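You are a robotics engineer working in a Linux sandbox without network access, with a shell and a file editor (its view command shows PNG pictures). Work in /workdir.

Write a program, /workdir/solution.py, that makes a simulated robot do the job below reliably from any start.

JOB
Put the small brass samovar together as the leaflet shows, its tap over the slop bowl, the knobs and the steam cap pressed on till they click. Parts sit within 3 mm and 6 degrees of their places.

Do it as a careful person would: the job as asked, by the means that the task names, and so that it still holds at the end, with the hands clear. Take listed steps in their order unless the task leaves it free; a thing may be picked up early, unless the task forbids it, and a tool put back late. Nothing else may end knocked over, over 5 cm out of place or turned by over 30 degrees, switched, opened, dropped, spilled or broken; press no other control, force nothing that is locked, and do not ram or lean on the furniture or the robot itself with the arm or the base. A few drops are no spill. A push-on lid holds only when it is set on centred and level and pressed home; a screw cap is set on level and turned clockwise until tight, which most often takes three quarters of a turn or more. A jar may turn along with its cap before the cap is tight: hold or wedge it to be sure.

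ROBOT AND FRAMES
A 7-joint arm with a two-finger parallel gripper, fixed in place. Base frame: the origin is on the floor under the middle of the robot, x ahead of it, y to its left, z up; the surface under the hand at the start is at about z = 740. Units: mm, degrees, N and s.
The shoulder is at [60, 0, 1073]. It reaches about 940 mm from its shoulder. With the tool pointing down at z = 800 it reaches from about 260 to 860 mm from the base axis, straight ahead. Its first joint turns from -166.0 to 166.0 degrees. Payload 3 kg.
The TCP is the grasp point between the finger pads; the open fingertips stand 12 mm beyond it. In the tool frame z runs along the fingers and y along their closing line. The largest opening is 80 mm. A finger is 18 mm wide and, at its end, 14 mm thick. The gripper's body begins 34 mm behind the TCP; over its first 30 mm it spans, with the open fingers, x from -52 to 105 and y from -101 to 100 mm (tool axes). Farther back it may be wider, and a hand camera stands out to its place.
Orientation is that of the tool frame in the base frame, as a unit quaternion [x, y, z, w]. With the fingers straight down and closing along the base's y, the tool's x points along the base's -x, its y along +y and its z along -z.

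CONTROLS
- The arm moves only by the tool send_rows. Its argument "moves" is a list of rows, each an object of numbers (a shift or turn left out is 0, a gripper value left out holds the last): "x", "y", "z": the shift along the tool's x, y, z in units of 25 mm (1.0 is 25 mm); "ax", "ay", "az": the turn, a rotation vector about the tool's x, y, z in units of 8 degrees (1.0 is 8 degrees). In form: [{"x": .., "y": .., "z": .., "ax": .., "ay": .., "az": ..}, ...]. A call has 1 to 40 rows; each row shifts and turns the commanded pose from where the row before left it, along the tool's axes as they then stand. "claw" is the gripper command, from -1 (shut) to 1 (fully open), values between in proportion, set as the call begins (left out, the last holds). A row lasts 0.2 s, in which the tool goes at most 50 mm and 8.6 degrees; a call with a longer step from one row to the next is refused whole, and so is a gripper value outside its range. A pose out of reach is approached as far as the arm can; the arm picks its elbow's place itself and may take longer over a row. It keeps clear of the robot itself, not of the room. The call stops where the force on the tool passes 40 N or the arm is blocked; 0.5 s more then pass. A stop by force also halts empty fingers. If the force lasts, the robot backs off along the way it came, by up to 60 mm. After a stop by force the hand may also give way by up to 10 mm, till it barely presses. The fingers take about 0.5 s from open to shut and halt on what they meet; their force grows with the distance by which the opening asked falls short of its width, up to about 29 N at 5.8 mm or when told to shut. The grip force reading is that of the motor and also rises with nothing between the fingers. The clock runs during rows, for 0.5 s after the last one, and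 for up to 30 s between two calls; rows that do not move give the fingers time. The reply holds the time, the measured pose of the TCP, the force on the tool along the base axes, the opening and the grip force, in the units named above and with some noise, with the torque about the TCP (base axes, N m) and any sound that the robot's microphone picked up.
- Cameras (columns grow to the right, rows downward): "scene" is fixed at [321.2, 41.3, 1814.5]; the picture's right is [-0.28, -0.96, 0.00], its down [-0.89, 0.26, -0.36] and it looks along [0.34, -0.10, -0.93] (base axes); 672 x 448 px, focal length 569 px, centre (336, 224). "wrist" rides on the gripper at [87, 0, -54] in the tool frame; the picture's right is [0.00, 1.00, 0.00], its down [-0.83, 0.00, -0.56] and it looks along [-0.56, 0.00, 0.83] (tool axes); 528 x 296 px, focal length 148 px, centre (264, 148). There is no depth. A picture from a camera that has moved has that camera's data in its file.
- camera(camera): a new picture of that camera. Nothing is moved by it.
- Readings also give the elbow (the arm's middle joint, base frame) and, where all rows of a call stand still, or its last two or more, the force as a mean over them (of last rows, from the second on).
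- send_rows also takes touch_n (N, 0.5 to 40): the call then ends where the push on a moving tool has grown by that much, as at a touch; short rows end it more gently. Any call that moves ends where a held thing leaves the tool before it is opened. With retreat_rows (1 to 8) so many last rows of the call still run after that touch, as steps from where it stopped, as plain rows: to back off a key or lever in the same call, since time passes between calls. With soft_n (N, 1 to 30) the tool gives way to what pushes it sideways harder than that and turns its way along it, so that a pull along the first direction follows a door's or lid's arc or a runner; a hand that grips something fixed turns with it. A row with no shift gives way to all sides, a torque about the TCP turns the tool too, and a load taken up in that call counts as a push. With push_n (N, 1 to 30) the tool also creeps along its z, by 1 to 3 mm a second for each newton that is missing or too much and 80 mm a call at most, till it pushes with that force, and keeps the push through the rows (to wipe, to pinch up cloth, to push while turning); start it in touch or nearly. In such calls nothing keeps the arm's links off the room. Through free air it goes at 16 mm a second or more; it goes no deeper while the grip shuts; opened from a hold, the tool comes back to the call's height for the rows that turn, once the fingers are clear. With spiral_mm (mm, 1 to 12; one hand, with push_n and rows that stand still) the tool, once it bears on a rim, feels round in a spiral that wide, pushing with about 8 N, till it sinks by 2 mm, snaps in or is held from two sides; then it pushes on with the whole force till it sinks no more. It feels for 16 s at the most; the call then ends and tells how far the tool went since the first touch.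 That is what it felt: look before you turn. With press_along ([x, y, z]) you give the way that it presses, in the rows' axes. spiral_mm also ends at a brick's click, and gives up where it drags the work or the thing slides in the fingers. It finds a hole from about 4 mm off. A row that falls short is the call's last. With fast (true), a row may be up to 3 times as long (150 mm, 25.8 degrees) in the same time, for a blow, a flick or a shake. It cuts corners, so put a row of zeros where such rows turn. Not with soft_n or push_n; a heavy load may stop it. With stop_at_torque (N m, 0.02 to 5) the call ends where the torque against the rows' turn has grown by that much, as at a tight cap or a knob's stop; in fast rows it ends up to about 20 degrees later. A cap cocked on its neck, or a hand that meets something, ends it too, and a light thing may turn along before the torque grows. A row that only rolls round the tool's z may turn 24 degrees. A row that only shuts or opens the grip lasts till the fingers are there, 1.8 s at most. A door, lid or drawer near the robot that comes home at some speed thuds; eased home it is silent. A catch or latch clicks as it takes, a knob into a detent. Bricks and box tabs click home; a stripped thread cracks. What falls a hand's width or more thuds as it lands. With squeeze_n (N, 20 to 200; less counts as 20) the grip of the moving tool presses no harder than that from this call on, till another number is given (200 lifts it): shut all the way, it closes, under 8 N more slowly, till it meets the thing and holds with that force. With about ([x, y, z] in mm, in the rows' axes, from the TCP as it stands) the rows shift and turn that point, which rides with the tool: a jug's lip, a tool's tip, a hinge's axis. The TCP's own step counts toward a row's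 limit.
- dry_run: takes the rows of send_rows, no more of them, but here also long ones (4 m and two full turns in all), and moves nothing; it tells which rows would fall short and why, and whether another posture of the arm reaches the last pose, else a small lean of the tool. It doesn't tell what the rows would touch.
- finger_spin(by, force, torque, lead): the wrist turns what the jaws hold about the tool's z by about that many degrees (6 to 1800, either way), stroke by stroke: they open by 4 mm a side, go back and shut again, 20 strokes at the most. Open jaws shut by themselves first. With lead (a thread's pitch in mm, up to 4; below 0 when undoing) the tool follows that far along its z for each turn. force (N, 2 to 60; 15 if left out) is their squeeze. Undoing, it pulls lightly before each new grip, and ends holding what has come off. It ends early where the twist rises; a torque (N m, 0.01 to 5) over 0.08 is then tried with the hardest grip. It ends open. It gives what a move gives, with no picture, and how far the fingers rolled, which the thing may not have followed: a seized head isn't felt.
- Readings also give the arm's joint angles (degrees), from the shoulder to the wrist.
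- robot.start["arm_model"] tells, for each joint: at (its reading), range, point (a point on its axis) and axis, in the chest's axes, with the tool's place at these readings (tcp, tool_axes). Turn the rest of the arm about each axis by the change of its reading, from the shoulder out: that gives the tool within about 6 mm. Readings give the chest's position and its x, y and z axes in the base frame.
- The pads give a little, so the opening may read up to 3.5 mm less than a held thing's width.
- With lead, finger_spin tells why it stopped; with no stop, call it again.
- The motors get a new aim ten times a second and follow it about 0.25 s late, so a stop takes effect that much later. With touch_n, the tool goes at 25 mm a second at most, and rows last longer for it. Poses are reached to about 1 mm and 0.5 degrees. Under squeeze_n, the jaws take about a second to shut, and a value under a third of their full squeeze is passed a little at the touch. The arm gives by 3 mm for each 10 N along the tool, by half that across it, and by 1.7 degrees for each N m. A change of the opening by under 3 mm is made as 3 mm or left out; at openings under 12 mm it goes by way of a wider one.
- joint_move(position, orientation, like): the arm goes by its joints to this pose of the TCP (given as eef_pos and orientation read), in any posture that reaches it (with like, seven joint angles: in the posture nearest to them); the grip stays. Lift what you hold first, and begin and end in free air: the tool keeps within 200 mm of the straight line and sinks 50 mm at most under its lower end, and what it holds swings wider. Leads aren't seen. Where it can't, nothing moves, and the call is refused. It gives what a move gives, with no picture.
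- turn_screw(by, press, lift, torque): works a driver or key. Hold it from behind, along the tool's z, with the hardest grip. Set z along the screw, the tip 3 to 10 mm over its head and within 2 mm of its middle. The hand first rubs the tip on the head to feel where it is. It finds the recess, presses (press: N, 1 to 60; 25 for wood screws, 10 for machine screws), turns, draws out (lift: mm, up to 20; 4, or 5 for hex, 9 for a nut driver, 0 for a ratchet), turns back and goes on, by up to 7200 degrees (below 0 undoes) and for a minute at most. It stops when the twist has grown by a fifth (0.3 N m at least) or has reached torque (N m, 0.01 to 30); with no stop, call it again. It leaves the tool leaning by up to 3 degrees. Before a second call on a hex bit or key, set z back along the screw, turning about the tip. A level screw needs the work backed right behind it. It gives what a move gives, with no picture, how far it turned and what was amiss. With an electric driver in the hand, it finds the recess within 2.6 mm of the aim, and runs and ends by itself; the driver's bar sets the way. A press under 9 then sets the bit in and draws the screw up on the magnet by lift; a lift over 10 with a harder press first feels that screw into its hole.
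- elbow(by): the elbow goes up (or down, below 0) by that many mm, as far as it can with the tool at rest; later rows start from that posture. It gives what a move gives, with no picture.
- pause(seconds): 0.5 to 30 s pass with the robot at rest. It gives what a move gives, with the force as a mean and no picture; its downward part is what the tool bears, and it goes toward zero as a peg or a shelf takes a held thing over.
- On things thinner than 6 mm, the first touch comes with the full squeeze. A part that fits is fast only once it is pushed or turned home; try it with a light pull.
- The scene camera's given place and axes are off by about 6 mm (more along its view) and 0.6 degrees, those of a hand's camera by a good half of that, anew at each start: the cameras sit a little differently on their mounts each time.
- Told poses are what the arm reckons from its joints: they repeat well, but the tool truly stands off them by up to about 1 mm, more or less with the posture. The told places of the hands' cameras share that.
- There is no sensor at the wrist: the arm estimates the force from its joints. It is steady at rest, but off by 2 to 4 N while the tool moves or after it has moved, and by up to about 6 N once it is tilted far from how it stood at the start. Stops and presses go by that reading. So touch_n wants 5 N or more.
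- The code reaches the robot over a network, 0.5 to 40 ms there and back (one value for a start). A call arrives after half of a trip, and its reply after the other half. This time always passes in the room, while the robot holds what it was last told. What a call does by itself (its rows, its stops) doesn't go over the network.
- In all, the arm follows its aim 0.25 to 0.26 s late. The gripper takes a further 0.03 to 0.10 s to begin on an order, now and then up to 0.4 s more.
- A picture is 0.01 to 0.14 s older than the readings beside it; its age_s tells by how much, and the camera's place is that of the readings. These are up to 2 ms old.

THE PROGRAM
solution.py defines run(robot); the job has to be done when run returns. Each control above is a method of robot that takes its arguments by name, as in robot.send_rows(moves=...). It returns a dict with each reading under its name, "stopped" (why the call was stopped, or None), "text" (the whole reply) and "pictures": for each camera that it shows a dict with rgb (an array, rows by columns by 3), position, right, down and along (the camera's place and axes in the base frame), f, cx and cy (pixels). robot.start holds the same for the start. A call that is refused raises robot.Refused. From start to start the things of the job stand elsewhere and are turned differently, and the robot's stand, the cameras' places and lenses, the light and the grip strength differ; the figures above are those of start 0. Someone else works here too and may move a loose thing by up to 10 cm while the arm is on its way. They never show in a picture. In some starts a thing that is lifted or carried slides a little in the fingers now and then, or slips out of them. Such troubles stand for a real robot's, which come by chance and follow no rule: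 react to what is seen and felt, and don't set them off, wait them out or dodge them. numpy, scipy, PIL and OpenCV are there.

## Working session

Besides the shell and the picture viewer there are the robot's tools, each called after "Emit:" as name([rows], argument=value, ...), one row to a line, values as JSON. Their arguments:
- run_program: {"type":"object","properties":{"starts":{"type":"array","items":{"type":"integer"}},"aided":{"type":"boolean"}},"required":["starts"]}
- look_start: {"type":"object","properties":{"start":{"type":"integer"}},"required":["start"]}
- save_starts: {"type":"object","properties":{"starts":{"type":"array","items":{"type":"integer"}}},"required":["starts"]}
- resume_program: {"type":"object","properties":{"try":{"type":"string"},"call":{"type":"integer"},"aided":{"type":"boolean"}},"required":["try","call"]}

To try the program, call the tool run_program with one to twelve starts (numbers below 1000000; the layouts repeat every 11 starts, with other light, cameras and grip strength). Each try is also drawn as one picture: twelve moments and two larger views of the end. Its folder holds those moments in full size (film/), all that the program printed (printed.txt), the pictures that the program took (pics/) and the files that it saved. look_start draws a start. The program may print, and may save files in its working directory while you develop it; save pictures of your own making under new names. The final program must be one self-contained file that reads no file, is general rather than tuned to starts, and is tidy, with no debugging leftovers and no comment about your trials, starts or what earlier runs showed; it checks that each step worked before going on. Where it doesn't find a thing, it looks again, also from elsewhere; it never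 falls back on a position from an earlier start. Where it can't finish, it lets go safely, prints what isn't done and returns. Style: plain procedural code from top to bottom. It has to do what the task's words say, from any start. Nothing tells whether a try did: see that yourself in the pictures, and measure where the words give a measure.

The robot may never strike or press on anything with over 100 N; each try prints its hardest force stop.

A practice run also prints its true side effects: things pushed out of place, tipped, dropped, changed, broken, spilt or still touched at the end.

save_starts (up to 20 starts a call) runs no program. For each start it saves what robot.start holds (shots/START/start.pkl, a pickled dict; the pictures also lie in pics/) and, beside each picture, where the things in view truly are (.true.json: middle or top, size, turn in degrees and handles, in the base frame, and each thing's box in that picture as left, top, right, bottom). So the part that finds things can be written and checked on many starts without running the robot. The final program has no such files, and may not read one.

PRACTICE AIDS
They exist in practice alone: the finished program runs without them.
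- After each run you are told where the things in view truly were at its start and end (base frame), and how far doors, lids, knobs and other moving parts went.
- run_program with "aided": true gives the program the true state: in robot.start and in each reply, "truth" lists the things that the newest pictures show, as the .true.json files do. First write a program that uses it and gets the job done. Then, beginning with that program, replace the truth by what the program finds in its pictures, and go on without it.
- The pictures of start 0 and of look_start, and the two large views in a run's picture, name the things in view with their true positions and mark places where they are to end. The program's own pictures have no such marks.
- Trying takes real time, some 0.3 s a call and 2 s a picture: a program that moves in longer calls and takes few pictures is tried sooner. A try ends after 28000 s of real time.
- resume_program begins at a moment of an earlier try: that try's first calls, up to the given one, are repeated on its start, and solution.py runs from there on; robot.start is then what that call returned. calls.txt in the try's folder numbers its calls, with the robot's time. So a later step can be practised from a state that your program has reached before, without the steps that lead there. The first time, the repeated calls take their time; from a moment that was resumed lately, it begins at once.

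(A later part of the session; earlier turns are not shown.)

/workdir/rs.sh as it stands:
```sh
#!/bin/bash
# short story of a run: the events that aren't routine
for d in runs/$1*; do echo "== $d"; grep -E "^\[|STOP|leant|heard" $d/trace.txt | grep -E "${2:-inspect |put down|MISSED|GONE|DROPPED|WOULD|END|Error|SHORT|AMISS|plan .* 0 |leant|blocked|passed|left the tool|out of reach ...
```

```bash
cd /workdir && python3 strip.py && cp final.py solution.py && wc -l solution.py && W=135 ./rs.sh '047_*' 'put down|MISSED|GONE|DROPPED|WOULD|END|Error|AMISS|RESEAT|TILTED|MAKE|pressed F|blocked|passed|out of reach' | grep -v elbow | head -80
```

```text
unused globals ['run']
1876 lines
1875 solution.py
== runs/047_start101
[413] END built 16 pictures 111 cpu 117
== runs/047_start102
[23] DROPPED ash cup [709.1 54.9 772.2] yaw -11 tilt 0
[173] TILTED
[178] TILTED
[183] TILTED
[198] TILTED
[221] WOULD NOT GO IN tube [790. 9.6 810.8] yaw -27 tilt 0
[221] put down tube ('[760. 240. 882.5] yaw 30 tilt 2', 'tilt 1')
[294] RESEAT lid
[527] END built 16 pictures 139 cpu 152
== runs/047_start103
[188] RESEAT lid
[246] DROPPED knob [447.2 -99.5 756.4] yaw 20 tilt 0
[270] put down knob ('[560. 200. 759.2] yaw 30 tilt 56', 'tilt 18')
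[460] END built 16 pictures 126 cpu 129
== runs/047_start104
[145] DROPPED tube [832.3 212.9 756.2] yaw -2 tilt 0
[280] GONE ['second knob']
[362] DROPPED teapot [627. -193.7 758.6] yaw 1 tilt 0
[422] DROPPED china lid [560.3 -172.5 756.2] yaw 28 tilt 0
[482] END built 16 pictures 140 cpu 163
== runs/047_start105
[37] GONE ['slop bowl']
[412] END built 16 pictures 115 cpu 129
== runs/047_start106
[398] END built 16 pictures 108 cpu 113
== runs/047_start107
[406] END built 16 pictures 109 cpu 121
== runs/047_start108
[399] END built 16 pictures 106 cpu 117
== runs/047_start109
[400] END built 16 pictures 105 cpu 131
== runs/047_start110
[223] DROPPED knob [715.3 118.2 876. ] yaw 93 tilt 0
[247] put down knob ('[680. 200. 760.6] yaw 90 tilt 56', 'tilt 10')
[436] END built 16 pictures 120 cpu 131
== runs/047_start111
[24] DROPPED ash cup [634.3 -5.2 760.5] yaw -39 tilt 0
[47] DROPPED ash cup [829.1 22. 786.6] yaw -70 tilt 0
[127] TILTED
[508] END built 16 pictures 147 cpu 165
```

```bash
cd /workdir && cat chk.py && tail -20 ends.py && python3 dev_off.py '047_' 2>/dev/null | tail -13
```

```text
import sys,glob,json,numpy as np,cv2
from ends import E
import final as F
OFF=[(-104.1,0),(0,0),(-26,0),(-84,0),(0,0),(0,0),(0,0),(0,0),(0,0),(0,0),None,None]
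N='bowl collar body key ring lid crown teapot sieve china knob knob'.split()
tiles=[]
for s in map(int,sys.argv[1:]):
    e=E[s]; S=F.pose((*e[0][:2],740),e[0][2]+90)@F.pose((36.3,0,0)); d=[]
    for p,o in zip(e[1:],OFF):
        v=F.carry(F.inverse(S),(*p[:2],740))[:2]; d.append(np.hypot(*(v-(o if o else (0,40.7*np.sign(v[1]))))))
    print(s,'worst %.1f mm (%s), yaw %d'%(max(d),N[int(np.argmax(d))],max(abs(p[2]-e[0][2]) for p in e[1:] if len(p)>2)))
    things=[(n,S@F.pose((*F.SEATS[n].offset,F.SEATS[n].height))) for n in ('crown','teapot','body','knob','second knob')]
    cap=F.carry(S,(40.7,0,161.5+10)); best=[]
    fs=sorted(glob.glob(glob.glob(f'runs/*_start{s}')[-1]+'/pics/*_wrist.json'))
    for f in fs[-40:]:
        j=json.load(open(f)); C=np.eye(4); C[:3]=np.array([j[k] for k in ('right','down','along','position')]).T
        v={'camera':C,'f':j['f'],'centre':np.array([j['cx'],j['cy']]),'hand':None}
        px=F.project(v,cap); dist=np.linalg.norm(C[:3,3]-cap)
        if 30<px[0]<498 and 30<px[1]<200 and not F.hidden(v,cap[None],things)[0] and dist<260: best.append((f,px,dist))
    f,px,dist=min(best[-4:],key=lambda b:b[2]); im=cv2.imread(f[:-4]+'png'); r=int(60*148/dist)
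    t=cv2.resize(cv2.getRectSubPix(im,(2*r,2*r),tuple(map(float,px))),(300,300),interpolation=cv2.INTER_CUBIC)
    cv2.putText(t,f'{s} {f[-14:-11]}/{fs[-1][-14:-11]}',(4,16),0,.5,(255,255,255),1); cv2.drawMarker(t,(150,150),(0,0,255),0,8); tiles.append(t)
while len(tiles)%4: tiles.append(tiles[0]*0)
cv2.imwrite('pics/a.png',np.vstack([np.hstack(tiles[k:k+4]) for k in range(0,len(tiles),4)]))
# start: stand(x,y,yaw) bowl collar body(+yaw) key(+yaw) ring lid(+yaw) crown teapot(+yaw) sieve china knob knob
E={
200:[(771,-14,-92),(703,-11),(808,-15),(782,-14,-92),(724,-12,-92),(807,-15),(807,-15,-91),(807,-15),(807,-15,-93),(807,-16),(808,-16),(806,-56),(807,26)],
201:[(751,9,-87),(684,5),(788,11),(762,10,-87),(703,8,-87),(788,11),(787,11,-87),(787,11),(788,11,-87),(788,11),(788,11),(786,52),(789,-30)],
202:[(713,12,-90),(646,12),(749,12),(724,12,-90),(666,13,-91),(749,11),(749,12,-89),(749,12),(750,12,-90),(750,12),(750,12),(749,-29),(748,53)],
203:[(693,6,-92),(626,9),(730,5),(704,7,-93),(645,10,-93),(729,5),(728,5,-91),(729,5),(730,4,-93),(730,5),(730,5),(729,46),(727,-36)],
204:[(756,-12,-91),(688,-11),(793,-12),(768,-12,-91),(709,-12,-91),(793,-12),(792,-12,-90),(792,-12),(792,-12,-91),(791,-13),(792,-13),(792,-53),(792,29)],
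205:[(745,4,-88),(677,2),(782,5),(755,4,-87),(697,1,-88),(781,5),(782,6,-89),(782,5),(782,5,-90),(782,5),(782,5),(782,-35),(781,47)],
206:[(719,13,-89),(650,12),(755,14),(730,13,-88),(672,12,-90),(755,14),(756,15,-89),(754,13),(755,14,-88),(755,14),(756,14),(756,-26),(755,56)],
207:[(740,10,-86),(673,5),(777,13),(752,12,-86),(694,8,-86),(777,13),(778,13,-88),(777,14),(777,13,-86),(776,13),(777,13),(776,54),(779,-28)],
208:[(724,15,-90),(656,15),(760,15),(735,14,-91),(677,15,-91),(760,15),(760,16,-89),(760,15),(761,15,-90),(761,14),(761,14),(760,57),(761,-25)],
209:[(755,3,-100),(688,15),(791,-4),(765,2,-100),(707,12,-101),(791,-3),(791,-2,-100),(791,-3),(792,-2,-101),(791,-3),(791,-4),(784,-43),(798,38)],
210:[(792,18,-85),(725,12),(829,22),(803,19,-86),(745,15,-85),(829,21),(828,21,-85),(829,22),(828,22,-84),(829,22),(828,22),(824,62),(832,-20)],
}
slop bowl        mean [-0.1 -0.1] sd [0.7 0.5] max 1.4 >3: 0 of 11
draught collar   mean [0.1 0. ] sd [0.6 0.5] max 1.6 >3: 0 of 11
samovar body     mean [ 0.7 -0.1] sd [0.4 0.3] max 1.7 >3: 0 of 11
tap key          mean [ 0.7 -0.3] sd [0.5 0.5] max 1.7 >3: 0 of 11
fire tube        mean [ 0.2 -0. ] sd [0.6 0.7] max 1.5 >3: 0 of 11
rim ring         mean [ 0.2 -0. ] sd [0.7 0.7] max 1.7 >3: 0 of 11
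brass lid        mean [-0.   0.4] sd [0.6 0.6] max 1.7 >3: 0 of 11
steam cap        mean [-0.4 -0. ] sd [0.6 0. ] max 1.0 >3: 0 of 2
lid knob         mean [0.2 0.4] sd [1.  0.6] max 2.5 >3: 0 of 22
samovar crown    mean [0.1 0.1] sd [0.4 0.4] max 0.9 >3: 0 of 11
flowered teapot  mean [0.3 0.3] sd [0.5 0.6] max 1.3 >3: 0 of 11
leaf sieve       mean [0.1 0.2] sd [0.8 0.7] max 2.0 >3: 0 of 11
china lid        mean [ 0.3 -0.2] sd [0.6 0.6] max 1.5 >3: 0 of 11
```

Emit:
run_program(starts=[300,301,302,303,304,305,306,307,308,309,310], aided=false)

```text
start 300: the program ran to its end; ended at 730 s after 405 calls; force stops 0; side effects: none; picture: runs/048_start300/film.png
truly, at the start (base frame, mm): samovar stand middle [751.0, 9.0, 753.0], turned -87.0 degrees; slop bowl middle [570.0, 50.0, 753.0], turned -83.0 degrees; ash cup middle [670.0, 196.0, 751.0], turned -93.0 degrees; draught collar middle [511.0, 278.0, 762.0], turned -102.0 degrees; fire grate middle [641.0, 348.0, 751.0], turned -67.0 degrees; samovar body middle [817.0, 228.0, 788.0], turned -98.0 degrees; fire tube middle [697.0, 420.0, 808.0], turned -101.0 degrees; tap key middle [568.0, -79.0, 772.0], turned -112.0 degrees; rim ring middle [845.0, -158.0, 748.0], turned -100.0 degrees; brass lid middle [839.0, -352.0, 753.0], turned -105.0 degrees; samovar crown middle [705.0, -131.0, 760.0], turned -88.0 degrees; flowered teapot middle [698.0, -272.0, 768.0], turned -100.0 degrees; leaf sieve middle [703.0, -416.0, 760.0], turned -119.0 degrees; china lid middle [475.0, -342.0, 754.0], turned -63.0 degrees; lid knob middle [554.0, -140.0, 751.0], turned -95.0 degrees; lid knob middle [573.0, -287.0, 751.0], turned -75.0 degrees
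truly, at the end (base frame, mm): samovar stand middle [751.0, 9.0, 753.0], turned -87.0 degrees; slop bowl middle [684.0, 5.0, 757.0], turned -80.0 degrees; draught collar middle [788.0, 11.0, 778.0], turned -130.0 degrees; samovar body middle [762.0, 9.0, 838.0], turned -87.0 degrees; tap key middle [704.0, 6.0, 842.0], turned -87.0 degrees; rim ring middle [788.0, 10.0, 887.0], turned -82.0 degrees; brass lid middle [788.0, 11.0, 903.0], turned -87.0 degrees; samovar crown middle [788.0, 11.0, 936.0], turned -100.0 degrees; flowered teapot middle [788.0, 10.0, 974.0], turned -87.0 degrees; leaf sieve middle [788.0, 10.0, 992.0], turned -86.0 degrees; china lid middle [788.0, 11.0, 1019.0], turned -15.0 degrees; lid knob middle [786.0, 52.0, 912.0], turned 87.0 degrees; lid knob middle [789.0, -30.0, 912.0], turned 33.0 degrees; key block middle [568.0, -79.0, 753.0], turned -112.0 degrees

start 301: the program ran to its end; ended at 730 s after 389 calls; force stops 0; side effects: none; picture: runs/048_start301/film.png
truly, at the start (base frame, mm): samovar stand middle [713.0, 12.0, 753.0], turned -90.0 degrees; slop bowl middle [534.0, 46.0, 753.0], turned -121.0 degrees; ash cup middle [550.0, 252.0, 751.0], turned -117.0 degrees; draught collar middle [465.0, 250.0, 762.0], turned -129.0 degrees; fire grate middle [574.0, 439.0, 751.0], turned -67.0 degrees; samovar body middle [753.0, 223.0, 788.0], turned -85.0 degrees; fire tube middle [844.0, 364.0, 808.0], turned -93.0 degrees; tap key middle [534.0, -87.0, 772.0], turned -118.0 degrees; rim ring middle [840.0, -166.0, 748.0], turned -87.0 degrees; brass lid middle [834.0, -345.0, 753.0], turned -88.0 degrees; samovar crown middle [630.0, -126.0, 760.0], turned -60.0 degrees; flowered teapot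 middle [705.0, -257.0, 768.0], turned -87.0 degrees; leaf sieve middle [674.0, -432.0, 760.0], turned -105.0 degrees; china lid middle [533.0, -387.0, 754.0], turned -84.0 degrees; lid knob middle [628.0, -224.0, 751.0], turned -82.0 degrees; lid knob middle [484.0, -168.0, 751.0], turned -109.0 degrees
truly, at the end (base frame, mm): samovar stand middle [713.0, 12.0, 753.0], turned -90.0 degrees; slop bowl middle [646.0, 12.0, 757.0], turned -120.0 degrees; draught collar middle [750.0, 12.0, 778.0], turned -159.0 degrees; samovar body middle [725.0, 13.0, 838.0], turned -90.0 degrees; tap key middle [666.0, 12.0, 842.0], turned -89.0 degrees; rim ring middle [750.0, 12.0, 887.0], turned 138.0 degrees; brass lid middle [750.0, 13.0, 903.0], turned -91.0 degrees; samovar crown middle [750.0, 12.0, 936.0], turned -45.0 degrees; flowered teapot middle [750.0, 12.0, 974.0], turned -90.0 degrees; leaf sieve middle [750.0, 13.0, 992.0], turned -75.0 degrees; china lid middle [750.0, 12.0, 1019.0], turned -38.0 degrees; lid knob middle [750.0, 54.0, 912.0], turned 23.0 degrees; lid knob middle [749.0, -28.0, 912.0], turned -170.0 degrees; key block middle [535.0, -87.0, 753.0], turned -118.0 degrees

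start 302: the program ran to its end; ended at 772 s after 417 calls; force stops 0; side effects: none; picture: runs/048_start302/film.png
truly, at the start (base frame, mm): samovar stand middle [693.0, 6.0, 753.0], turned -92.0 degrees; slop bowl middle [527.0, 55.0, 753.0], turned -68.0 degrees; ash cup middle [611.0, 184.0, 751.0], turned -119.0 degrees; draught collar middle [486.0, 268.0, 762.0], turned -78.0 degrees; fire grate middle [637.0, 361.0, 751.0], turned -92.0 degrees; samovar body middle [759.0, 207.0, 788.0], turned -110.0 degrees; fire tube middle [750.0, 437.0, 808.0], turned -88.0 degrees; tap key middle [513.0, -41.0, 772.0], turned -84.0 degrees; rim ring middle [825.0, -171.0, 748.0], turned -104.0 degrees; brass lid middle [856.0, -336.0, 753.0], turned -98.0 degrees; samovar crown middle [644.0, -133.0, 760.0], turned -92.0 degrees; flowered teapot middle [649.0, -249.0, 768.0], turned -88.0 degrees; leaf sieve middle [709.0, -427.0, 760.0], turned -121.0 degrees; china lid middle [461.0, -360.0, 754.0], turned -64.0 degrees; lid knob middle [543.0, -229.0, 751.0], turned -88.0 degrees; lid knob middle [479.0, -174.0, 751.0], turned -106.0 degrees
truly, at the end (base frame, mm): samovar stand middle [693.0, 6.0, 753.0], turned -92.0 degrees; slop bowl middle [625.0, 8.0, 757.0], turned -25.0 degrees; draught collar middle [729.0, 4.0, 778.0], turned -110.0 degrees; samovar body middle [704.0, 5.0, 838.0], turned -93.0 degrees; tap key middle [645.0, 9.0, 842.0], turned -94.0 degrees; rim ring middle [730.0, 4.0, 887.0], turned -166.0 degrees; brass lid middle [729.0, 4.0, 903.0], turned -92.0 degrees; samovar crown middle [730.0, 4.0, 936.0], turned -140.0 degrees; flowered teapot middle [729.0, 4.0, 974.0], turned -93.0 degrees; leaf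 sieve middle [730.0, 3.0, 992.0], turned -93.0 degrees; china lid middle [730.0, 4.0, 1019.0], turned -21.0 degrees; lid knob middle [728.0, -37.0, 912.0], turned -150.0 degrees; lid knob middle [730.0, 45.0, 912.0], turned -19.0 degrees; steam cap middle [770.0, 3.0, 910.0], turned -120.0 degrees; key block middle [513.0, -41.0, 753.0], turned -84.0 degrees

start 303: the program ran to its end; ended at 1065 s after 599 calls; force stops 0; side effects: none; picture: runs/048_start303/film.png
truly, at the start (base frame, mm): samovar stand middle [756.0, -12.0, 753.0], turned -91.0 degrees; slop bowl middle [620.0, 121.0, 753.0], turned -82.0 degrees; ash cup middle [628.0, 247.0, 751.0], turned -94.0 degrees; draught collar middle [488.0, 246.0, 762.0], turned -67.0 degrees; fire grate middle [498.0, 383.0, 751.0], turned -72.0 degrees; samovar body middle [786.0, 225.0, 788.0], turned -80.0 degrees; fire tube middle [831.0, 392.0, 808.0], turned -107.0 degrees; tap key middle [526.0, 17.0, 772.0], turned -114.0 degrees; rim ring middle [805.0, -185.0, 748.0], turned -95.0 degrees; brass lid middle [834.0, -334.0, 753.0], turned -113.0 degrees; samovar crown middle [671.0, -144.0, 760.0], turned -95.0 degrees; flowered teapot middle [657.0, -260.0, 768.0], turned -101.0 degrees; leaf sieve middle [706.0, -403.0, 760.0], turned -69.0 degrees; china lid middle [484.0, -274.0, 754.0], turned -125.0 degrees; lid knob middle [577.0, -125.0, 751.0], turned -67.0 degrees; lid knob middle [574.0, -205.0, 751.0], turned -97.0 degrees
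truly, at the end (base frame, mm): samovar stand middle [756.0, -12.0, 753.0], turned -91.0 degrees; slop bowl middle [688.0, -12.0, 757.0], turned -98.0 degrees; draught collar middle [792.0, -13.0, 778.0], turned -98.0 degrees; samovar body middle [766.0, -12.0, 838.0], turned -92.0 degrees; tap key middle [708.0, -11.0, 842.0], turned -93.0 degrees; rim ring middle [792.0, -13.0, 887.0], turned -157.0 degrees; brass lid middle [792.0, -12.0, 903.0], turned -89.0 degrees; samovar crown middle [791.0, -13.0, 936.0], turned -125.0 degrees; flowered teapot middle [792.0, -12.0, 974.0], turned -92.0 degrees; leaf sieve middle [791.0, -12.0, 992.0], turned -40.0 degrees; china lid middle [792.0, -12.0, 1019.0], turned -96.0 degrees; lid knob middle [791.0, 29.0, 912.0], turned -126.0 degrees; lid knob middle [792.0, -53.0, 912.0], turned -171.0 degrees; key block middle [526.0, 17.0, 753.0], turned -114.0 degrees

start 304: the program ran to its end; ended at 741 s after 400 calls; force stops 0; side effects: none; picture: runs/048_start304/film.png
truly, at the start (base frame, mm): samovar stand middle [745.0, 4.0, 753.0], turned -88.0 degrees; slop bowl middle [542.0, 121.0, 753.0], turned -114.0 degrees; ash cup middle [636.0, 200.0, 751.0], turned -72.0 degrees; draught collar middle [524.0, 323.0, 762.0], turned -69.0 degrees; fire grate middle [569.0, 410.0, 751.0], turned -63.0 degrees; samovar body middle [792.0, 227.0, 788.0], turned -79.0 degrees; fire tube middle [709.0, 390.0, 808.0], turned -65.0 degrees; tap key middle [515.0, -47.0, 772.0], turned -103.0 degrees; rim ring middle [835.0, -212.0, 748.0], turned -78.0 degrees; brass lid middle [836.0, -355.0, 753.0], turned -86.0 degrees; samovar crown middle [628.0, -123.0, 760.0], turned -98.0 degrees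; flowered teapot middle [655.0, -256.0, 768.0], turned -94.0 degrees; leaf sieve middle [700.0, -397.0, 760.0], turned -119.0 degrees; china lid middle [522.0, -350.0, 754.0], turned -114.0 degrees; lid knob middle [543.0, -142.0, 751.0], turned -80.0 degrees; lid knob middle [485.0, -150.0, 751.0], turned -98.0 degrees
truly, at the end (base frame, mm): samovar stand middle [745.0, 4.0, 753.0], turned -88.0 degrees; slop bowl middle [677.0, 2.0, 757.0], turned -127.0 degrees; draught collar middle [781.0, 5.0, 778.0], turned -98.0 degrees; samovar body middle [755.0, 4.0, 838.0], turned -89.0 degrees; tap key middle [697.0, 3.0, 842.0], turned -89.0 degrees; rim ring middle [781.0, 5.0, 887.0], turned -107.0 degrees; brass lid middle [781.0, 6.0, 903.0], turned -89.0 degrees; samovar crown middle [781.0, 5.0, 936.0], turned -81.0 degrees; flowered teapot middle [782.0, 5.0, 974.0], turned -89.0 degrees; leaf sieve middle [781.0, 5.0, 992.0], turned -87.0 degrees; china lid middle [781.0, 5.0, 1019.0], turned -82.0 degrees; lid knob middle [781.0, 47.0, 912.0], turned 13.0 degrees; lid knob middle [782.0, -35.0, 912.0], turned -154.0 degrees; key block middle [515.0, -47.0, 753.0], turned -103.0 degrees

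start 305: the program ran to its end; ended at 909 s after 500 calls; force stops 0; side effects: none; picture: runs/048_start305/film.png
truly, at the start (base frame, mm): samovar stand middle [719.0, 13.0, 753.0], turned -89.0 degrees; slop bowl middle [539.0, 113.0, 753.0], turned -85.0 degrees; ash cup middle [527.0, 233.0, 751.0], turned -70.0 degrees; draught collar middle [606.0, 319.0, 762.0], turned -62.0 degrees; fire grate middle [707.0, 448.0, 751.0], turned -62.0 degrees; samovar body middle [771.0, 221.0, 788.0], turned -109.0 degrees; fire tube middle [696.0, 370.0, 808.0], turned -110.0 degrees; tap key middle [525.0, -21.0, 772.0], turned -94.0 degrees; rim ring middle [842.0, -151.0, 748.0], turned -63.0 degrees; brass lid middle [815.0, -335.0, 753.0], turned -57.0 degrees; samovar crown middle [676.0, -108.0, 760.0], turned -82.0 degrees; flowered teapot middle [664.0, -251.0, 768.0], turned -104.0 degrees; leaf sieve middle [658.0, -362.0, 760.0], turned -83.0 degrees; china lid middle [486.0, -298.0, 754.0], turned -96.0 degrees; lid knob middle [575.0, -166.0, 751.0], turned -59.0 degrees; lid knob middle [575.0, -275.0, 751.0], turned -112.0 degrees
truly, at the end (base frame, mm): samovar stand middle [719.0, 13.0, 753.0], turned -89.0 degrees; slop bowl middle [650.0, 12.0, 757.0], turned -99.0 degrees; draught collar middle [755.0, 13.0, 778.0], turned -90.0 degrees; samovar body middle [731.0, 13.0, 838.0], turned -88.0 degrees; tap key middle [673.0, 12.0, 842.0], turned -88.0 degrees; rim ring middle [756.0, 14.0, 887.0], turned -121.0 degrees; brass lid middle [756.0, 15.0, 903.0], turned -88.0 degrees; samovar crown middle [755.0, 14.0, 936.0], turned -110.0 degrees; flowered teapot middle [755.0, 15.0, 974.0], turned -88.0 degrees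; leaf sieve middle [756.0, 14.0, 992.0], turned -52.0 degrees; china lid middle [757.0, 13.0, 1019.0], turned -64.0 degrees; lid knob middle [755.0, 56.0, 912.0], turned 33.0 degrees; lid knob middle [758.0, -26.0, 912.0], turned 171.0 degrees; key block middle [525.0, -20.0, 753.0], turned -94.0 degrees

start 306: the program ran to its end; ended at 737 s after 401 calls; force stops 0; side effects: none; picture: runs/048_start306/film.png
truly, at the start (base frame, mm): samovar stand middle [740.0, 10.0, 753.0], turned -86.0 degrees; slop bowl middle [543.0, 4.0, 753.0], turned -89.0 degrees; ash cup middle [471.0, 168.0, 751.0], turned -56.0 degrees; draught collar middle [491.0, 296.0, 762.0], turned -84.0 degrees; fire grate middle [630.0, 315.0, 751.0], turned -70.0 degrees; samovar body middle [808.0, 222.0, 788.0], turned -118.0 degrees; fire tube middle [732.0, 431.0, 808.0], turned -122.0 degrees; tap key middle [569.0, -74.0, 772.0], turned -97.0 degrees; rim ring middle [849.0, -149.0, 748.0], turned -99.0 degrees; brass lid middle [798.0, -339.0, 753.0], turned -88.0 degrees; samovar crown middle [697.0, -141.0, 760.0], turned -85.0 degrees; flowered teapot middle [668.0, -259.0, 768.0], turned -95.0 degrees; leaf sieve middle [671.0, -374.0, 760.0], turned -80.0 degrees; china lid middle [557.0, -400.0, 754.0], turned -79.0 degrees; lid knob middle [499.0, -110.0, 751.0], turned -60.0 degrees; lid knob middle [629.0, -147.0, 751.0], turned -88.0 degrees
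truly, at the end (base frame, mm): samovar stand middle [740.0, 10.0, 753.0], turned -86.0 degrees; slop bowl middle [672.0, 5.0, 757.0], turned -55.0 degrees; draught collar middle [777.0, 12.0, 778.0], turned -109.0 degrees; samovar body middle [751.0, 11.0, 838.0], turned -85.0 degrees; tap key middle [693.0, 6.0, 842.0], turned -86.0 degrees; rim ring middle [776.0, 13.0, 887.0], turned 116.0 degrees; brass lid middle [777.0, 14.0, 903.0], turned -86.0 degrees; samovar crown middle [776.0, 13.0, 936.0], turned -95.0 degrees; flowered teapot middle [777.0, 14.0, 974.0], turned -86.0 degrees; leaf sieve middle [776.0, 14.0, 992.0], turned -45.0 degrees; china lid middle [777.0, 14.0, 1019.0], turned -30.0 degrees; lid knob middle [774.0, 55.0, 912.0], turned 35.0 degrees; lid knob middle [780.0, -27.0, 912.0], turned -144.0 degrees; key block middle [569.0, -74.0, 753.0], turned -97.0 degrees

start 307: the program ran to its end; ended at 726 s after 402 calls; force stops 0; side effects: none; picture: runs/048_start307/film.png
truly, at the start (base frame, mm): samovar stand middle [724.0, 15.0, 753.0], turned -90.0 degrees; slop bowl middle [568.0, 62.0, 753.0], turned -100.0 degrees; ash cup middle [631.0, 195.0, 751.0], turned -92.0 degrees; draught collar middle [539.0, 305.0, 762.0], turned -119.0 degrees; fire grate middle [632.0, 407.0, 751.0], turned -88.0 degrees; samovar body middle [776.0, 199.0, 788.0], turned -95.0 degrees; fire tube middle [810.0, 391.0, 808.0], turned -127.0 degrees; tap key middle [527.0, -41.0, 772.0], turned -82.0 degrees; rim ring middle [802.0, -166.0, 748.0], turned -82.0 degrees; brass lid middle [804.0, -375.0, 753.0], turned -80.0 degrees; samovar crown middle [688.0, -118.0, 760.0], turned -92.0 degrees; flowered teapot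 middle [672.0, -246.0, 768.0], turned -88.0 degrees; leaf sieve middle [694.0, -385.0, 760.0], turned -112.0 degrees; china lid middle [580.0, -386.0, 754.0], turned -56.0 degrees; lid knob middle [466.0, -84.0, 751.0], turned -121.0 degrees; lid knob middle [621.0, -147.0, 751.0], turned -63.0 degrees
truly, at the end (base frame, mm): samovar stand middle [724.0, 15.0, 753.0], turned -90.0 degrees; slop bowl middle [656.0, 16.0, 757.0], turned -115.0 degrees; draught collar middle [760.0, 15.0, 778.0], turned -120.0 degrees; samovar body middle [735.0, 16.0, 838.0], turned -91.0 degrees; tap key middle [676.0, 17.0, 842.0], turned -92.0 degrees; rim ring middle [760.0, 16.0, 887.0], turned -97.0 degrees; brass lid middle [760.0, 16.0, 903.0], turned -90.0 degrees; samovar crown middle [760.0, 16.0, 936.0], turned -122.0 degrees; flowered teapot middle [761.0, 16.0, 974.0], turned -90.0 degrees; leaf sieve middle [760.0, 16.0, 992.0], turned -83.0 degrees; china lid middle [761.0, 15.0, 1019.0], turned -26.0 degrees; lid knob middle [759.0, 57.0, 912.0], turned 163.0 degrees; lid knob middle [760.0, -25.0, 912.0], turned -137.0 degrees; key block middle [527.0, -41.0, 753.0], turned -82.0 degrees

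start 308: the program ran to its end; ended at 697 s after 391 calls; force stops 0; side effects: none; picture: runs/048_start308/film.png
truly, at the start (base frame, mm): samovar stand middle [755.0, 3.0, 753.0], turned -100.0 degrees; slop bowl middle [536.0, 48.0, 753.0], turned -57.0 degrees; ash cup middle [545.0, 226.0, 751.0], turned -72.0 degrees; draught collar middle [677.0, 236.0, 762.0], turned -79.0 degrees; fire grate middle [575.0, 394.0, 751.0], turned -100.0 degrees; samovar body middle [835.0, 233.0, 788.0], turned -100.0 degrees; fire tube middle [698.0, 311.0, 808.0], turned -92.0 degrees; tap key middle [549.0, -100.0, 772.0], turned -86.0 degrees; rim ring middle [858.0, -186.0, 748.0], turned -90.0 degrees; brass lid middle [838.0, -334.0, 753.0], turned -65.0 degrees; samovar crown middle [737.0, -151.0, 760.0], turned -89.0 degrees; flowered teapot middle [688.0, -262.0, 768.0], turned -85.0 degrees; leaf sieve middle [717.0, -369.0, 760.0], turned -85.0 degrees; china lid middle [557.0, -360.0, 754.0], turned -92.0 degrees; lid knob middle [648.0, -145.0, 751.0], turned -59.0 degrees; lid knob middle [470.0, -188.0, 751.0], turned -96.0 degrees
truly, at the end (base frame, mm): samovar stand middle [755.0, 3.0, 753.0], turned -100.0 degrees; slop bowl middle [688.0, 15.0, 757.0], turned -52.0 degrees; draught collar middle [791.0, -4.0, 778.0], turned -148.0 degrees; samovar body middle [765.0, 0.0, 838.0], turned -99.0 degrees; tap key middle [707.0, 10.0, 842.0], turned -100.0 degrees; rim ring middle [791.0, -4.0, 887.0], turned -116.0 degrees; brass lid middle [791.0, -3.0, 903.0], turned -100.0 degrees; samovar crown middle [792.0, -3.0, 936.0], turned -159.0 degrees; flowered teapot middle [792.0, -3.0, 974.0], turned -100.0 degrees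; leaf sieve middle [792.0, -2.0, 992.0], turned -50.0 degrees; china lid middle [791.0, -3.0, 1019.0], turned -57.0 degrees; lid knob middle [784.0, -43.0, 912.0], turned 36.0 degrees; lid knob middle [798.0, 37.0, 912.0], turned -2.0 degrees; key block middle [549.0, -100.0, 753.0], turned -86.0 degrees

start 309: the program ran to its end; ended at 740 s after 404 calls; force stops 0; side effects: none; picture: runs/048_start309/film.png
truly, at the start (base frame, mm): samovar stand middle [792.0, 18.0, 753.0], turned -85.0 degrees; slop bowl middle [617.0, 101.0, 753.0], turned -71.0 degrees; ash cup middle [498.0, 184.0, 751.0], turned -65.0 degrees; draught collar middle [481.0, 264.0, 762.0], turned -114.0 degrees; fire grate middle [609.0, 349.0, 751.0], turned -123.0 degrees; samovar body middle [793.0, 219.0, 788.0], turned -87.0 degrees; fire tube middle [733.0, 405.0, 808.0], turned -71.0 degrees; tap key middle [505.0, -29.0, 772.0], turned -117.0 degrees; rim ring middle [838.0, -194.0, 748.0], turned -81.0 degrees; brass lid middle [845.0, -346.0, 753.0], turned -89.0 degrees; samovar crown middle [611.0, -96.0, 760.0], turned -69.0 degrees; flowered teapot middle [679.0, -257.0, 768.0], turned -104.0 degrees; leaf sieve middle [730.0, -368.0, 760.0], turned -87.0 degrees; china lid middle [496.0, -366.0, 754.0], turned -59.0 degrees; lid knob middle [495.0, -136.0, 751.0], turned -74.0 degrees; lid knob middle [601.0, -225.0, 751.0], turned -73.0 degrees
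truly, at the end (base frame, mm): samovar stand middle [792.0, 18.0, 753.0], turned -85.0 degrees; slop bowl middle [725.0, 12.0, 757.0], turned -82.0 degrees; draught collar middle [829.0, 22.0, 778.0], turned -138.0 degrees; samovar body middle [804.0, 19.0, 838.0], turned -85.0 degrees; tap key middle [745.0, 13.0, 842.0], turned -85.0 degrees; rim ring middle [829.0, 22.0, 887.0], turned -61.0 degrees; brass lid middle [828.0, 22.0, 903.0], turned -84.0 degrees; samovar crown middle [829.0, 21.0, 936.0], turned -48.0 degrees; flowered teapot middle [829.0, 21.0, 974.0], turned -85.0 degrees; leaf sieve middle [829.0, 21.0, 992.0], turned -52.0 degrees; china lid middle [829.0, 21.0, 1019.0], turned -9.0 degrees; lid knob middle [824.0, 63.0, 912.0], turned -143.0 degrees; lid knob middle [832.0, -19.0, 912.0], turned -143.0 degrees; key block middle [505.0, -29.0, 753.0], turned -117.0 degrees

start 310: the program ran to its end; ended at 715 s after 391 calls; force stops 0; side effects: none; picture: runs/048_start310/film.png
truly, at the start (base frame, mm): samovar stand middle [771.0, -14.0, 753.0], turned -92.0 degrees; slop bowl middle [531.0, 26.0, 753.0], turned -62.0 degrees; ash cup middle [503.0, 168.0, 751.0], turned -87.0 degrees; draught collar middle [536.0, 309.0, 762.0], turned -99.0 degrees; fire grate middle [499.0, 399.0, 751.0], turned -126.0 degrees; samovar body middle [738.0, 225.0, 788.0], turned -87.0 degrees; fire tube middle [898.0, 268.0, 808.0], turned -101.0 degrees; tap key middle [591.0, -123.0, 772.0], turned -81.0 degrees; rim ring middle [831.0, -190.0, 748.0], turned -82.0 degrees; brass lid middle [802.0, -343.0, 753.0], turned -80.0 degrees; samovar crown middle [698.0, -146.0, 760.0], turned -89.0 degrees; flowered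 teapot middle [656.0, -285.0, 768.0], turned -91.0 degrees; leaf sieve middle [683.0, -389.0, 760.0], turned -81.0 degrees; china lid middle [497.0, -283.0, 754.0], turned -67.0 degrees; lid knob middle [497.0, -100.0, 751.0], turned -126.0 degrees; lid knob middle [534.0, -222.0, 751.0], turned -94.0 degrees
truly, at the end (base frame, mm): samovar stand middle [771.0, -13.0, 753.0], turned -92.0 degrees; slop bowl middle [703.0, -11.0, 757.0], turned -64.0 degrees; draught collar middle [807.0, -15.0, 778.0], turned -131.0 degrees; samovar body middle [781.0, -14.0, 838.0], turned -92.0 degrees; tap key middle [723.0, -12.0, 842.0], turned -93.0 degrees; rim ring middle [806.0, -15.0, 887.0], turned -144.0 degrees; brass lid middle [807.0, -15.0, 903.0], turned -93.0 degrees; samovar crown middle [806.0, -15.0, 936.0], turned -91.0 degrees; flowered teapot middle [807.0, -15.0, 974.0], turned -92.0 degrees; leaf sieve middle [808.0, -15.0, 992.0], turned -53.0 degrees; china lid middle [808.0, -15.0, 1019.0], turned -39.0 degrees; lid knob middle [805.0, -56.0, 912.0], turned -37.0 degrees; lid knob middle [809.0, 26.0, 912.0], turned -170.0 degrees; key block middle [591.0, -123.0, 753.0], turned -81.0 degrees
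```

```bash
cd /workdir && python3 - <<'E'
s=open('ends.py').read().rstrip()
assert s.endswith('}')
s=s[:-1]+'''300:[(751,9,-87),(684,5),(788,11),(762,9,-87),(704,6,-87),(788,10),(788,11,-87),(788,11),(788,10,-87),(788,10),(788,11),(786,52),(789,-30)],
301:[(713,12,-90),(646,12),(750,12),(725,13,-90),(666,12,-89),(750,12),(750,13,-91),(750,12),(750,12,-90),(750,13),(750,12),(750,54),(749,-28)],
302:[(693,6,-92),(625,8),(729,4),(704,5,-93),(645,9,-94),(730,4),(729,4,-92),(730,4),(729,4,-93),(730,3),(730,4),(728,-37),(730,45)],
303:[(756,-12,-91),(688,-12),(792,-13),(766,-12,-92),(708,-11,-93),(792,-13),(792,-12,-89),(791,-13),(792,-12,-92),(791,-12),(792,-12),(791,29),(792,-53)],
304:[(745,4,-88),(677,2),(781,5),(755,4,-89),(697,3,-89),(781,5),(781,6,-89),(781,5),(782,5,-89),(781,5),(781,5),(781,47),(782,-35)],
305:[(719,13,-89),(650,12),(755,13),(731,13,-88),(673,12,-88),(756,14),(756,15,-88),(755,14),(755,15,-88),(756,14),(757,13),(755,56),(758,-26)],
306:[(740,10,-86),(672,5),(777,12),(751,11,-85),(693,6,-86),(776,13),(777,14,-86),(776,13),(777,14,-86),(776,14),(777,14),(774,55),(780,-27)],
307:[(724,15,-90),(656,16),(760,15),(735,16,-91),(676,17,-92),(760,16),(760,16,-90),(760,16),(761,16,-90),(760,16),(761,15),(759,57),(760,-25)],
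308:[(755,3,-100),(688,15),(791,-4),(765,0,-99),(707,10,-100),(791,-4),(791,-3,-100),(792,-3),(792,-3,-100),(792,-2),(791,-3),(784,-43),(798,37)],
309:[(792,18,-85),(725,12),(829,22),(804,19,-85),(745,13,-85),(829,22),(828,22,-84),(829,21),(829,21,-85),(829,21),(829,21),(824,63),(832,-19)],
310:[(771,-13,-92),(703,-11),(807,-15),(781,-14,-92),(723,-12,-93),(806,-15),(807,-15,-93),(806,-15),(807,-15,-92),(808,-15),(808,-15),(805,-56),(809,26)],
}
'''
open('ends.py','w').write(s)
E
python3 chk.py 300 301 302 303 304 305 306 307 308 309 310; wc -c runs/048_*/printed.txt; cmp final.py solution.py && echo same
```

```text
300 worst 1.2 mm (ring), yaw 0
301 worst 2.0 mm (body), yaw 1
302 worst 1.9 mm (sieve), yaw 2
303 worst 2.2 mm (knob), yaw 2
304 worst 1.6 mm (knob), yaw 1
305 worst 2.3 mm (knob), yaw 1
306 worst 2.0 mm (knob), yaw 1
307 worst 2.0 mm (key), yaw 2
308 worst 1.8 mm (sieve), yaw 1
309 worst 1.7 mm (body), yaw 1
310 worst 1.5 mm (ring), yaw 1
0 runs/048_start300/printed.txt
0 runs/048_start301/printed.txt
0 runs/048_start302/printed.txt
0 runs/048_start303/printed.txt
0 runs/048_start304/printed.txt
0 runs/048_start305/printed.txt
0 runs/048_start306/printed.txt
0 runs/048_start307/printed.txt
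0 runs/048_start308/printed.txt
0 runs/048_start309/printed.txt
0 runs/048_start310/printed.txt
0 total
same
```

View /workdir/pics/a.png

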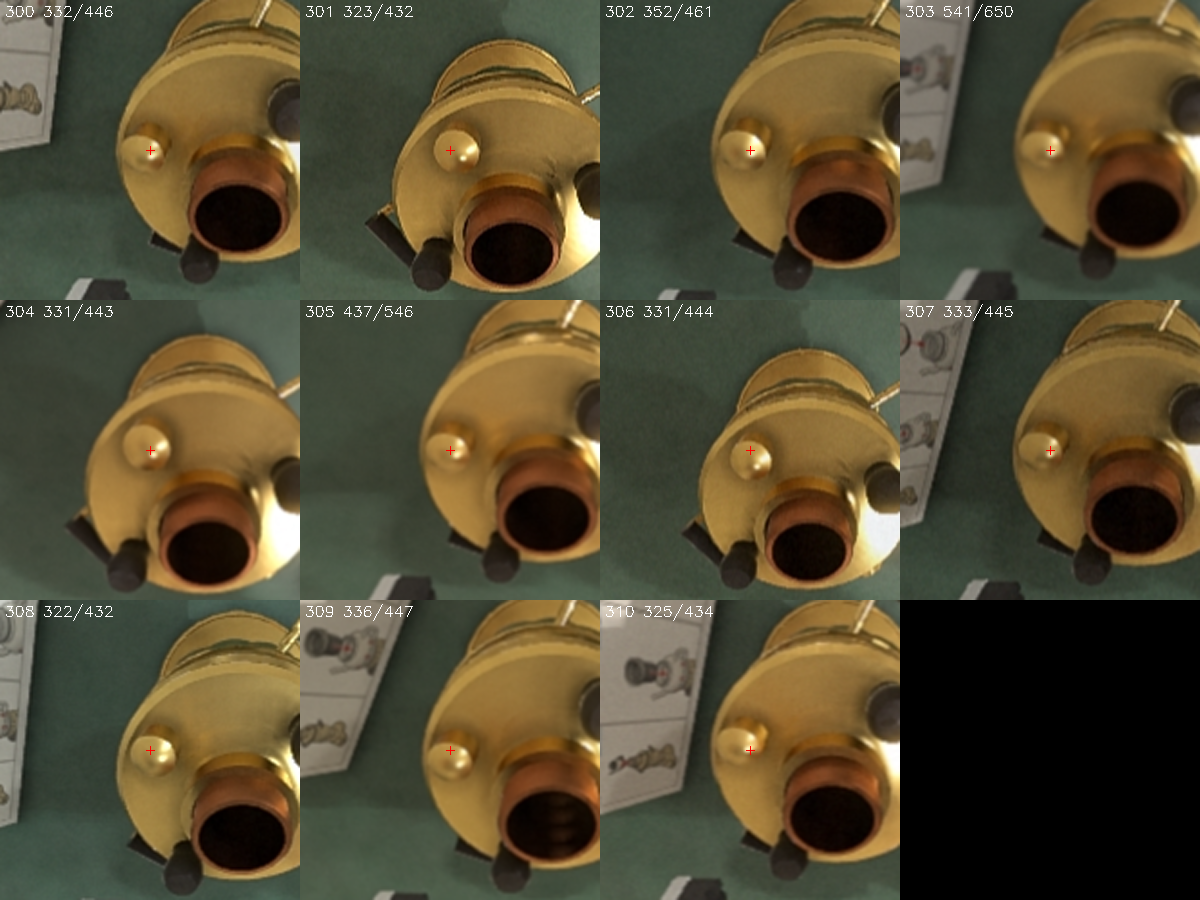

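```bash
cd /workdir && ls runs/048_start303; head -5 runs/048_start303/calls.txt | cut -c1-250; for d in runs/048_*; do echo "$d clicks $(grep -ci click $d/calls.txt) thud $(grep -ci thud $d/calls.txt) left $(grep -ciE 'left the|leaves|slipp|lost' $d/calls.txt)"; done; cut -c1-400 runs/048_start303/calls.txt | sed -E 's/[-0-9.]+//g' | sort | uniq -c | sort -rn | head -20
```

```text
calls.txt
film
film.png
pics
printed.txt
solution.py
1 2.3 s joint_move
2 5.1 s send_rows
3 5.1 s camera
4 7.7 s send_rows
5 7.7 s camera
runs/048_start300 clicks 0 thud 0 left 0
runs/048_start301 clicks 0 thud 0 left 0
runs/048_start302 clicks 0 thud 0 left 0
runs/048_start303 clicks 0 thud 0 left 0
runs/048_start304 clicks 0 thud 0 left 0
runs/048_start305 clicks 0 thud 0 left 0
runs/048_start306 clicks 0 thud 0 left 0
runs/048_start307 clicks 0 thud 0 left 0
runs/048_start308 clicks 0 thud 0 left 0
runs/048_start309 clicks 0 thud 0 left 0
runs/048_start310 clicks 0 thud 0 left 0
    397   s send_rows
    173   s camera
     28   s elbow
      1   s joint_move
```

View /workdir/runs/048_start303/film.png

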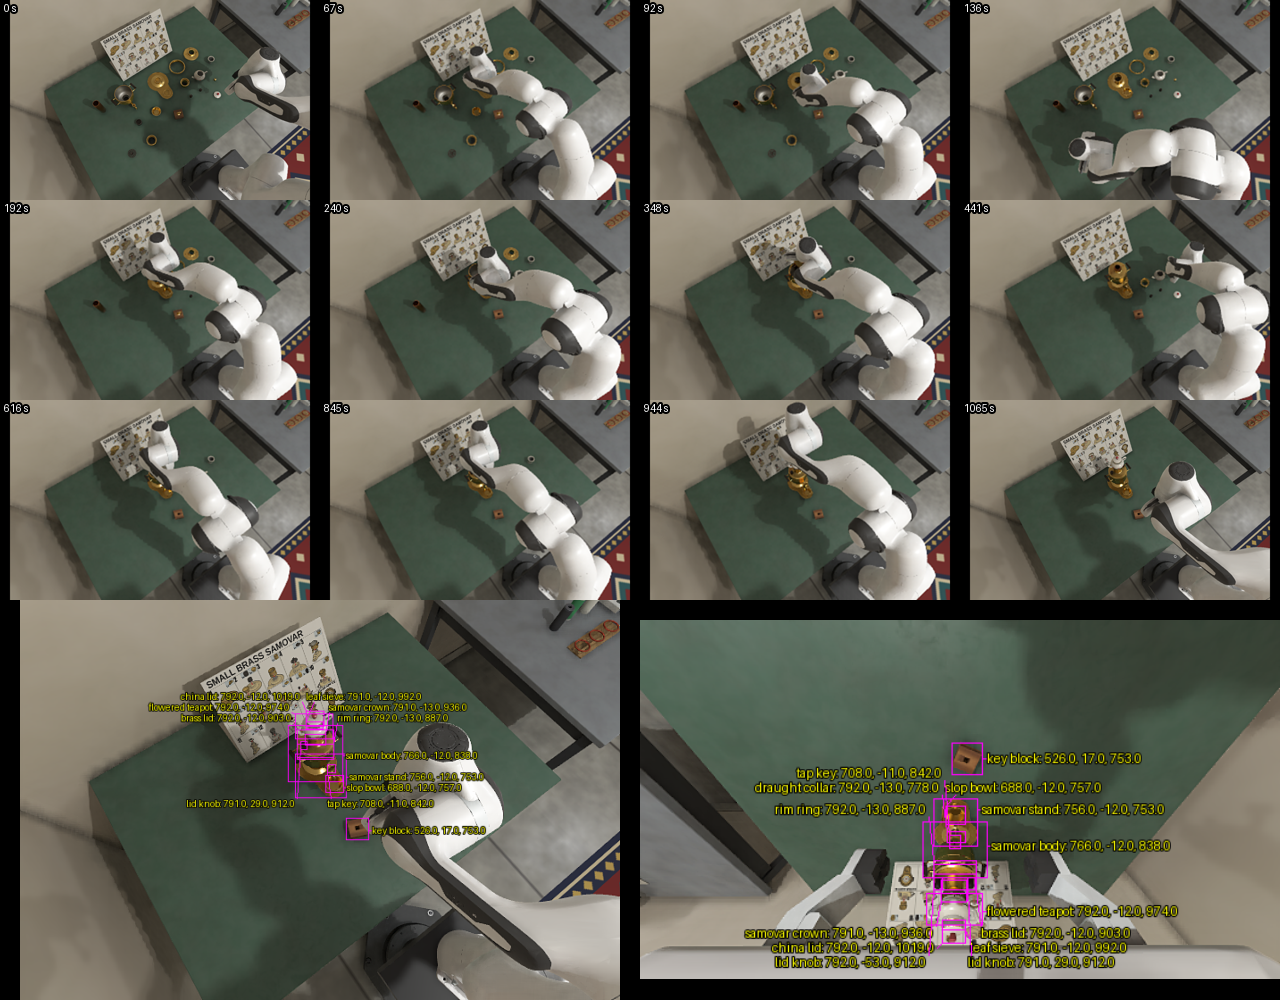

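```bash
cd /workdir && cat > sheet.py <<'E'
import sys,glob,cv2,numpy as np,os
run,a,b=sys.argv[1],int(sys.argv[2]),int(sys.argv[3]); step=int(sys.argv[4]) if len(sys.argv)>4 else 1
fs=[f for f in sorted(glob.glob(f'runs/{run}/pics/*_wrist.png')) if a<=int(os.path.basename(f)[:3])<=b][::step]
t=[]
for f in fs:
    im=cv2.resize(cv2.imread(f)[20:290,114:414],(200,180),interpolation=cv2.INTER_AREA)
    cv2.putText(im,os.path.basename(f)[:3],(2,14),0,.5,(0,255,255),1); t.append(im)
while len(t)%9: t.append(t[0]*0)
cv2.imwrite(sys.argv[5] if len(sys.argv)>5 else 'pics/a.png',np.vstack([np.hstack(t[k:k+9]) for k in range(0,len(t),9)])); print(len(fs))
E
python3 sheet.py 048_start303 290 545 1 pics/a.png; python3 sheet.py 048_start305 180 440 1 pics/b.png
```

```text
65
57
```

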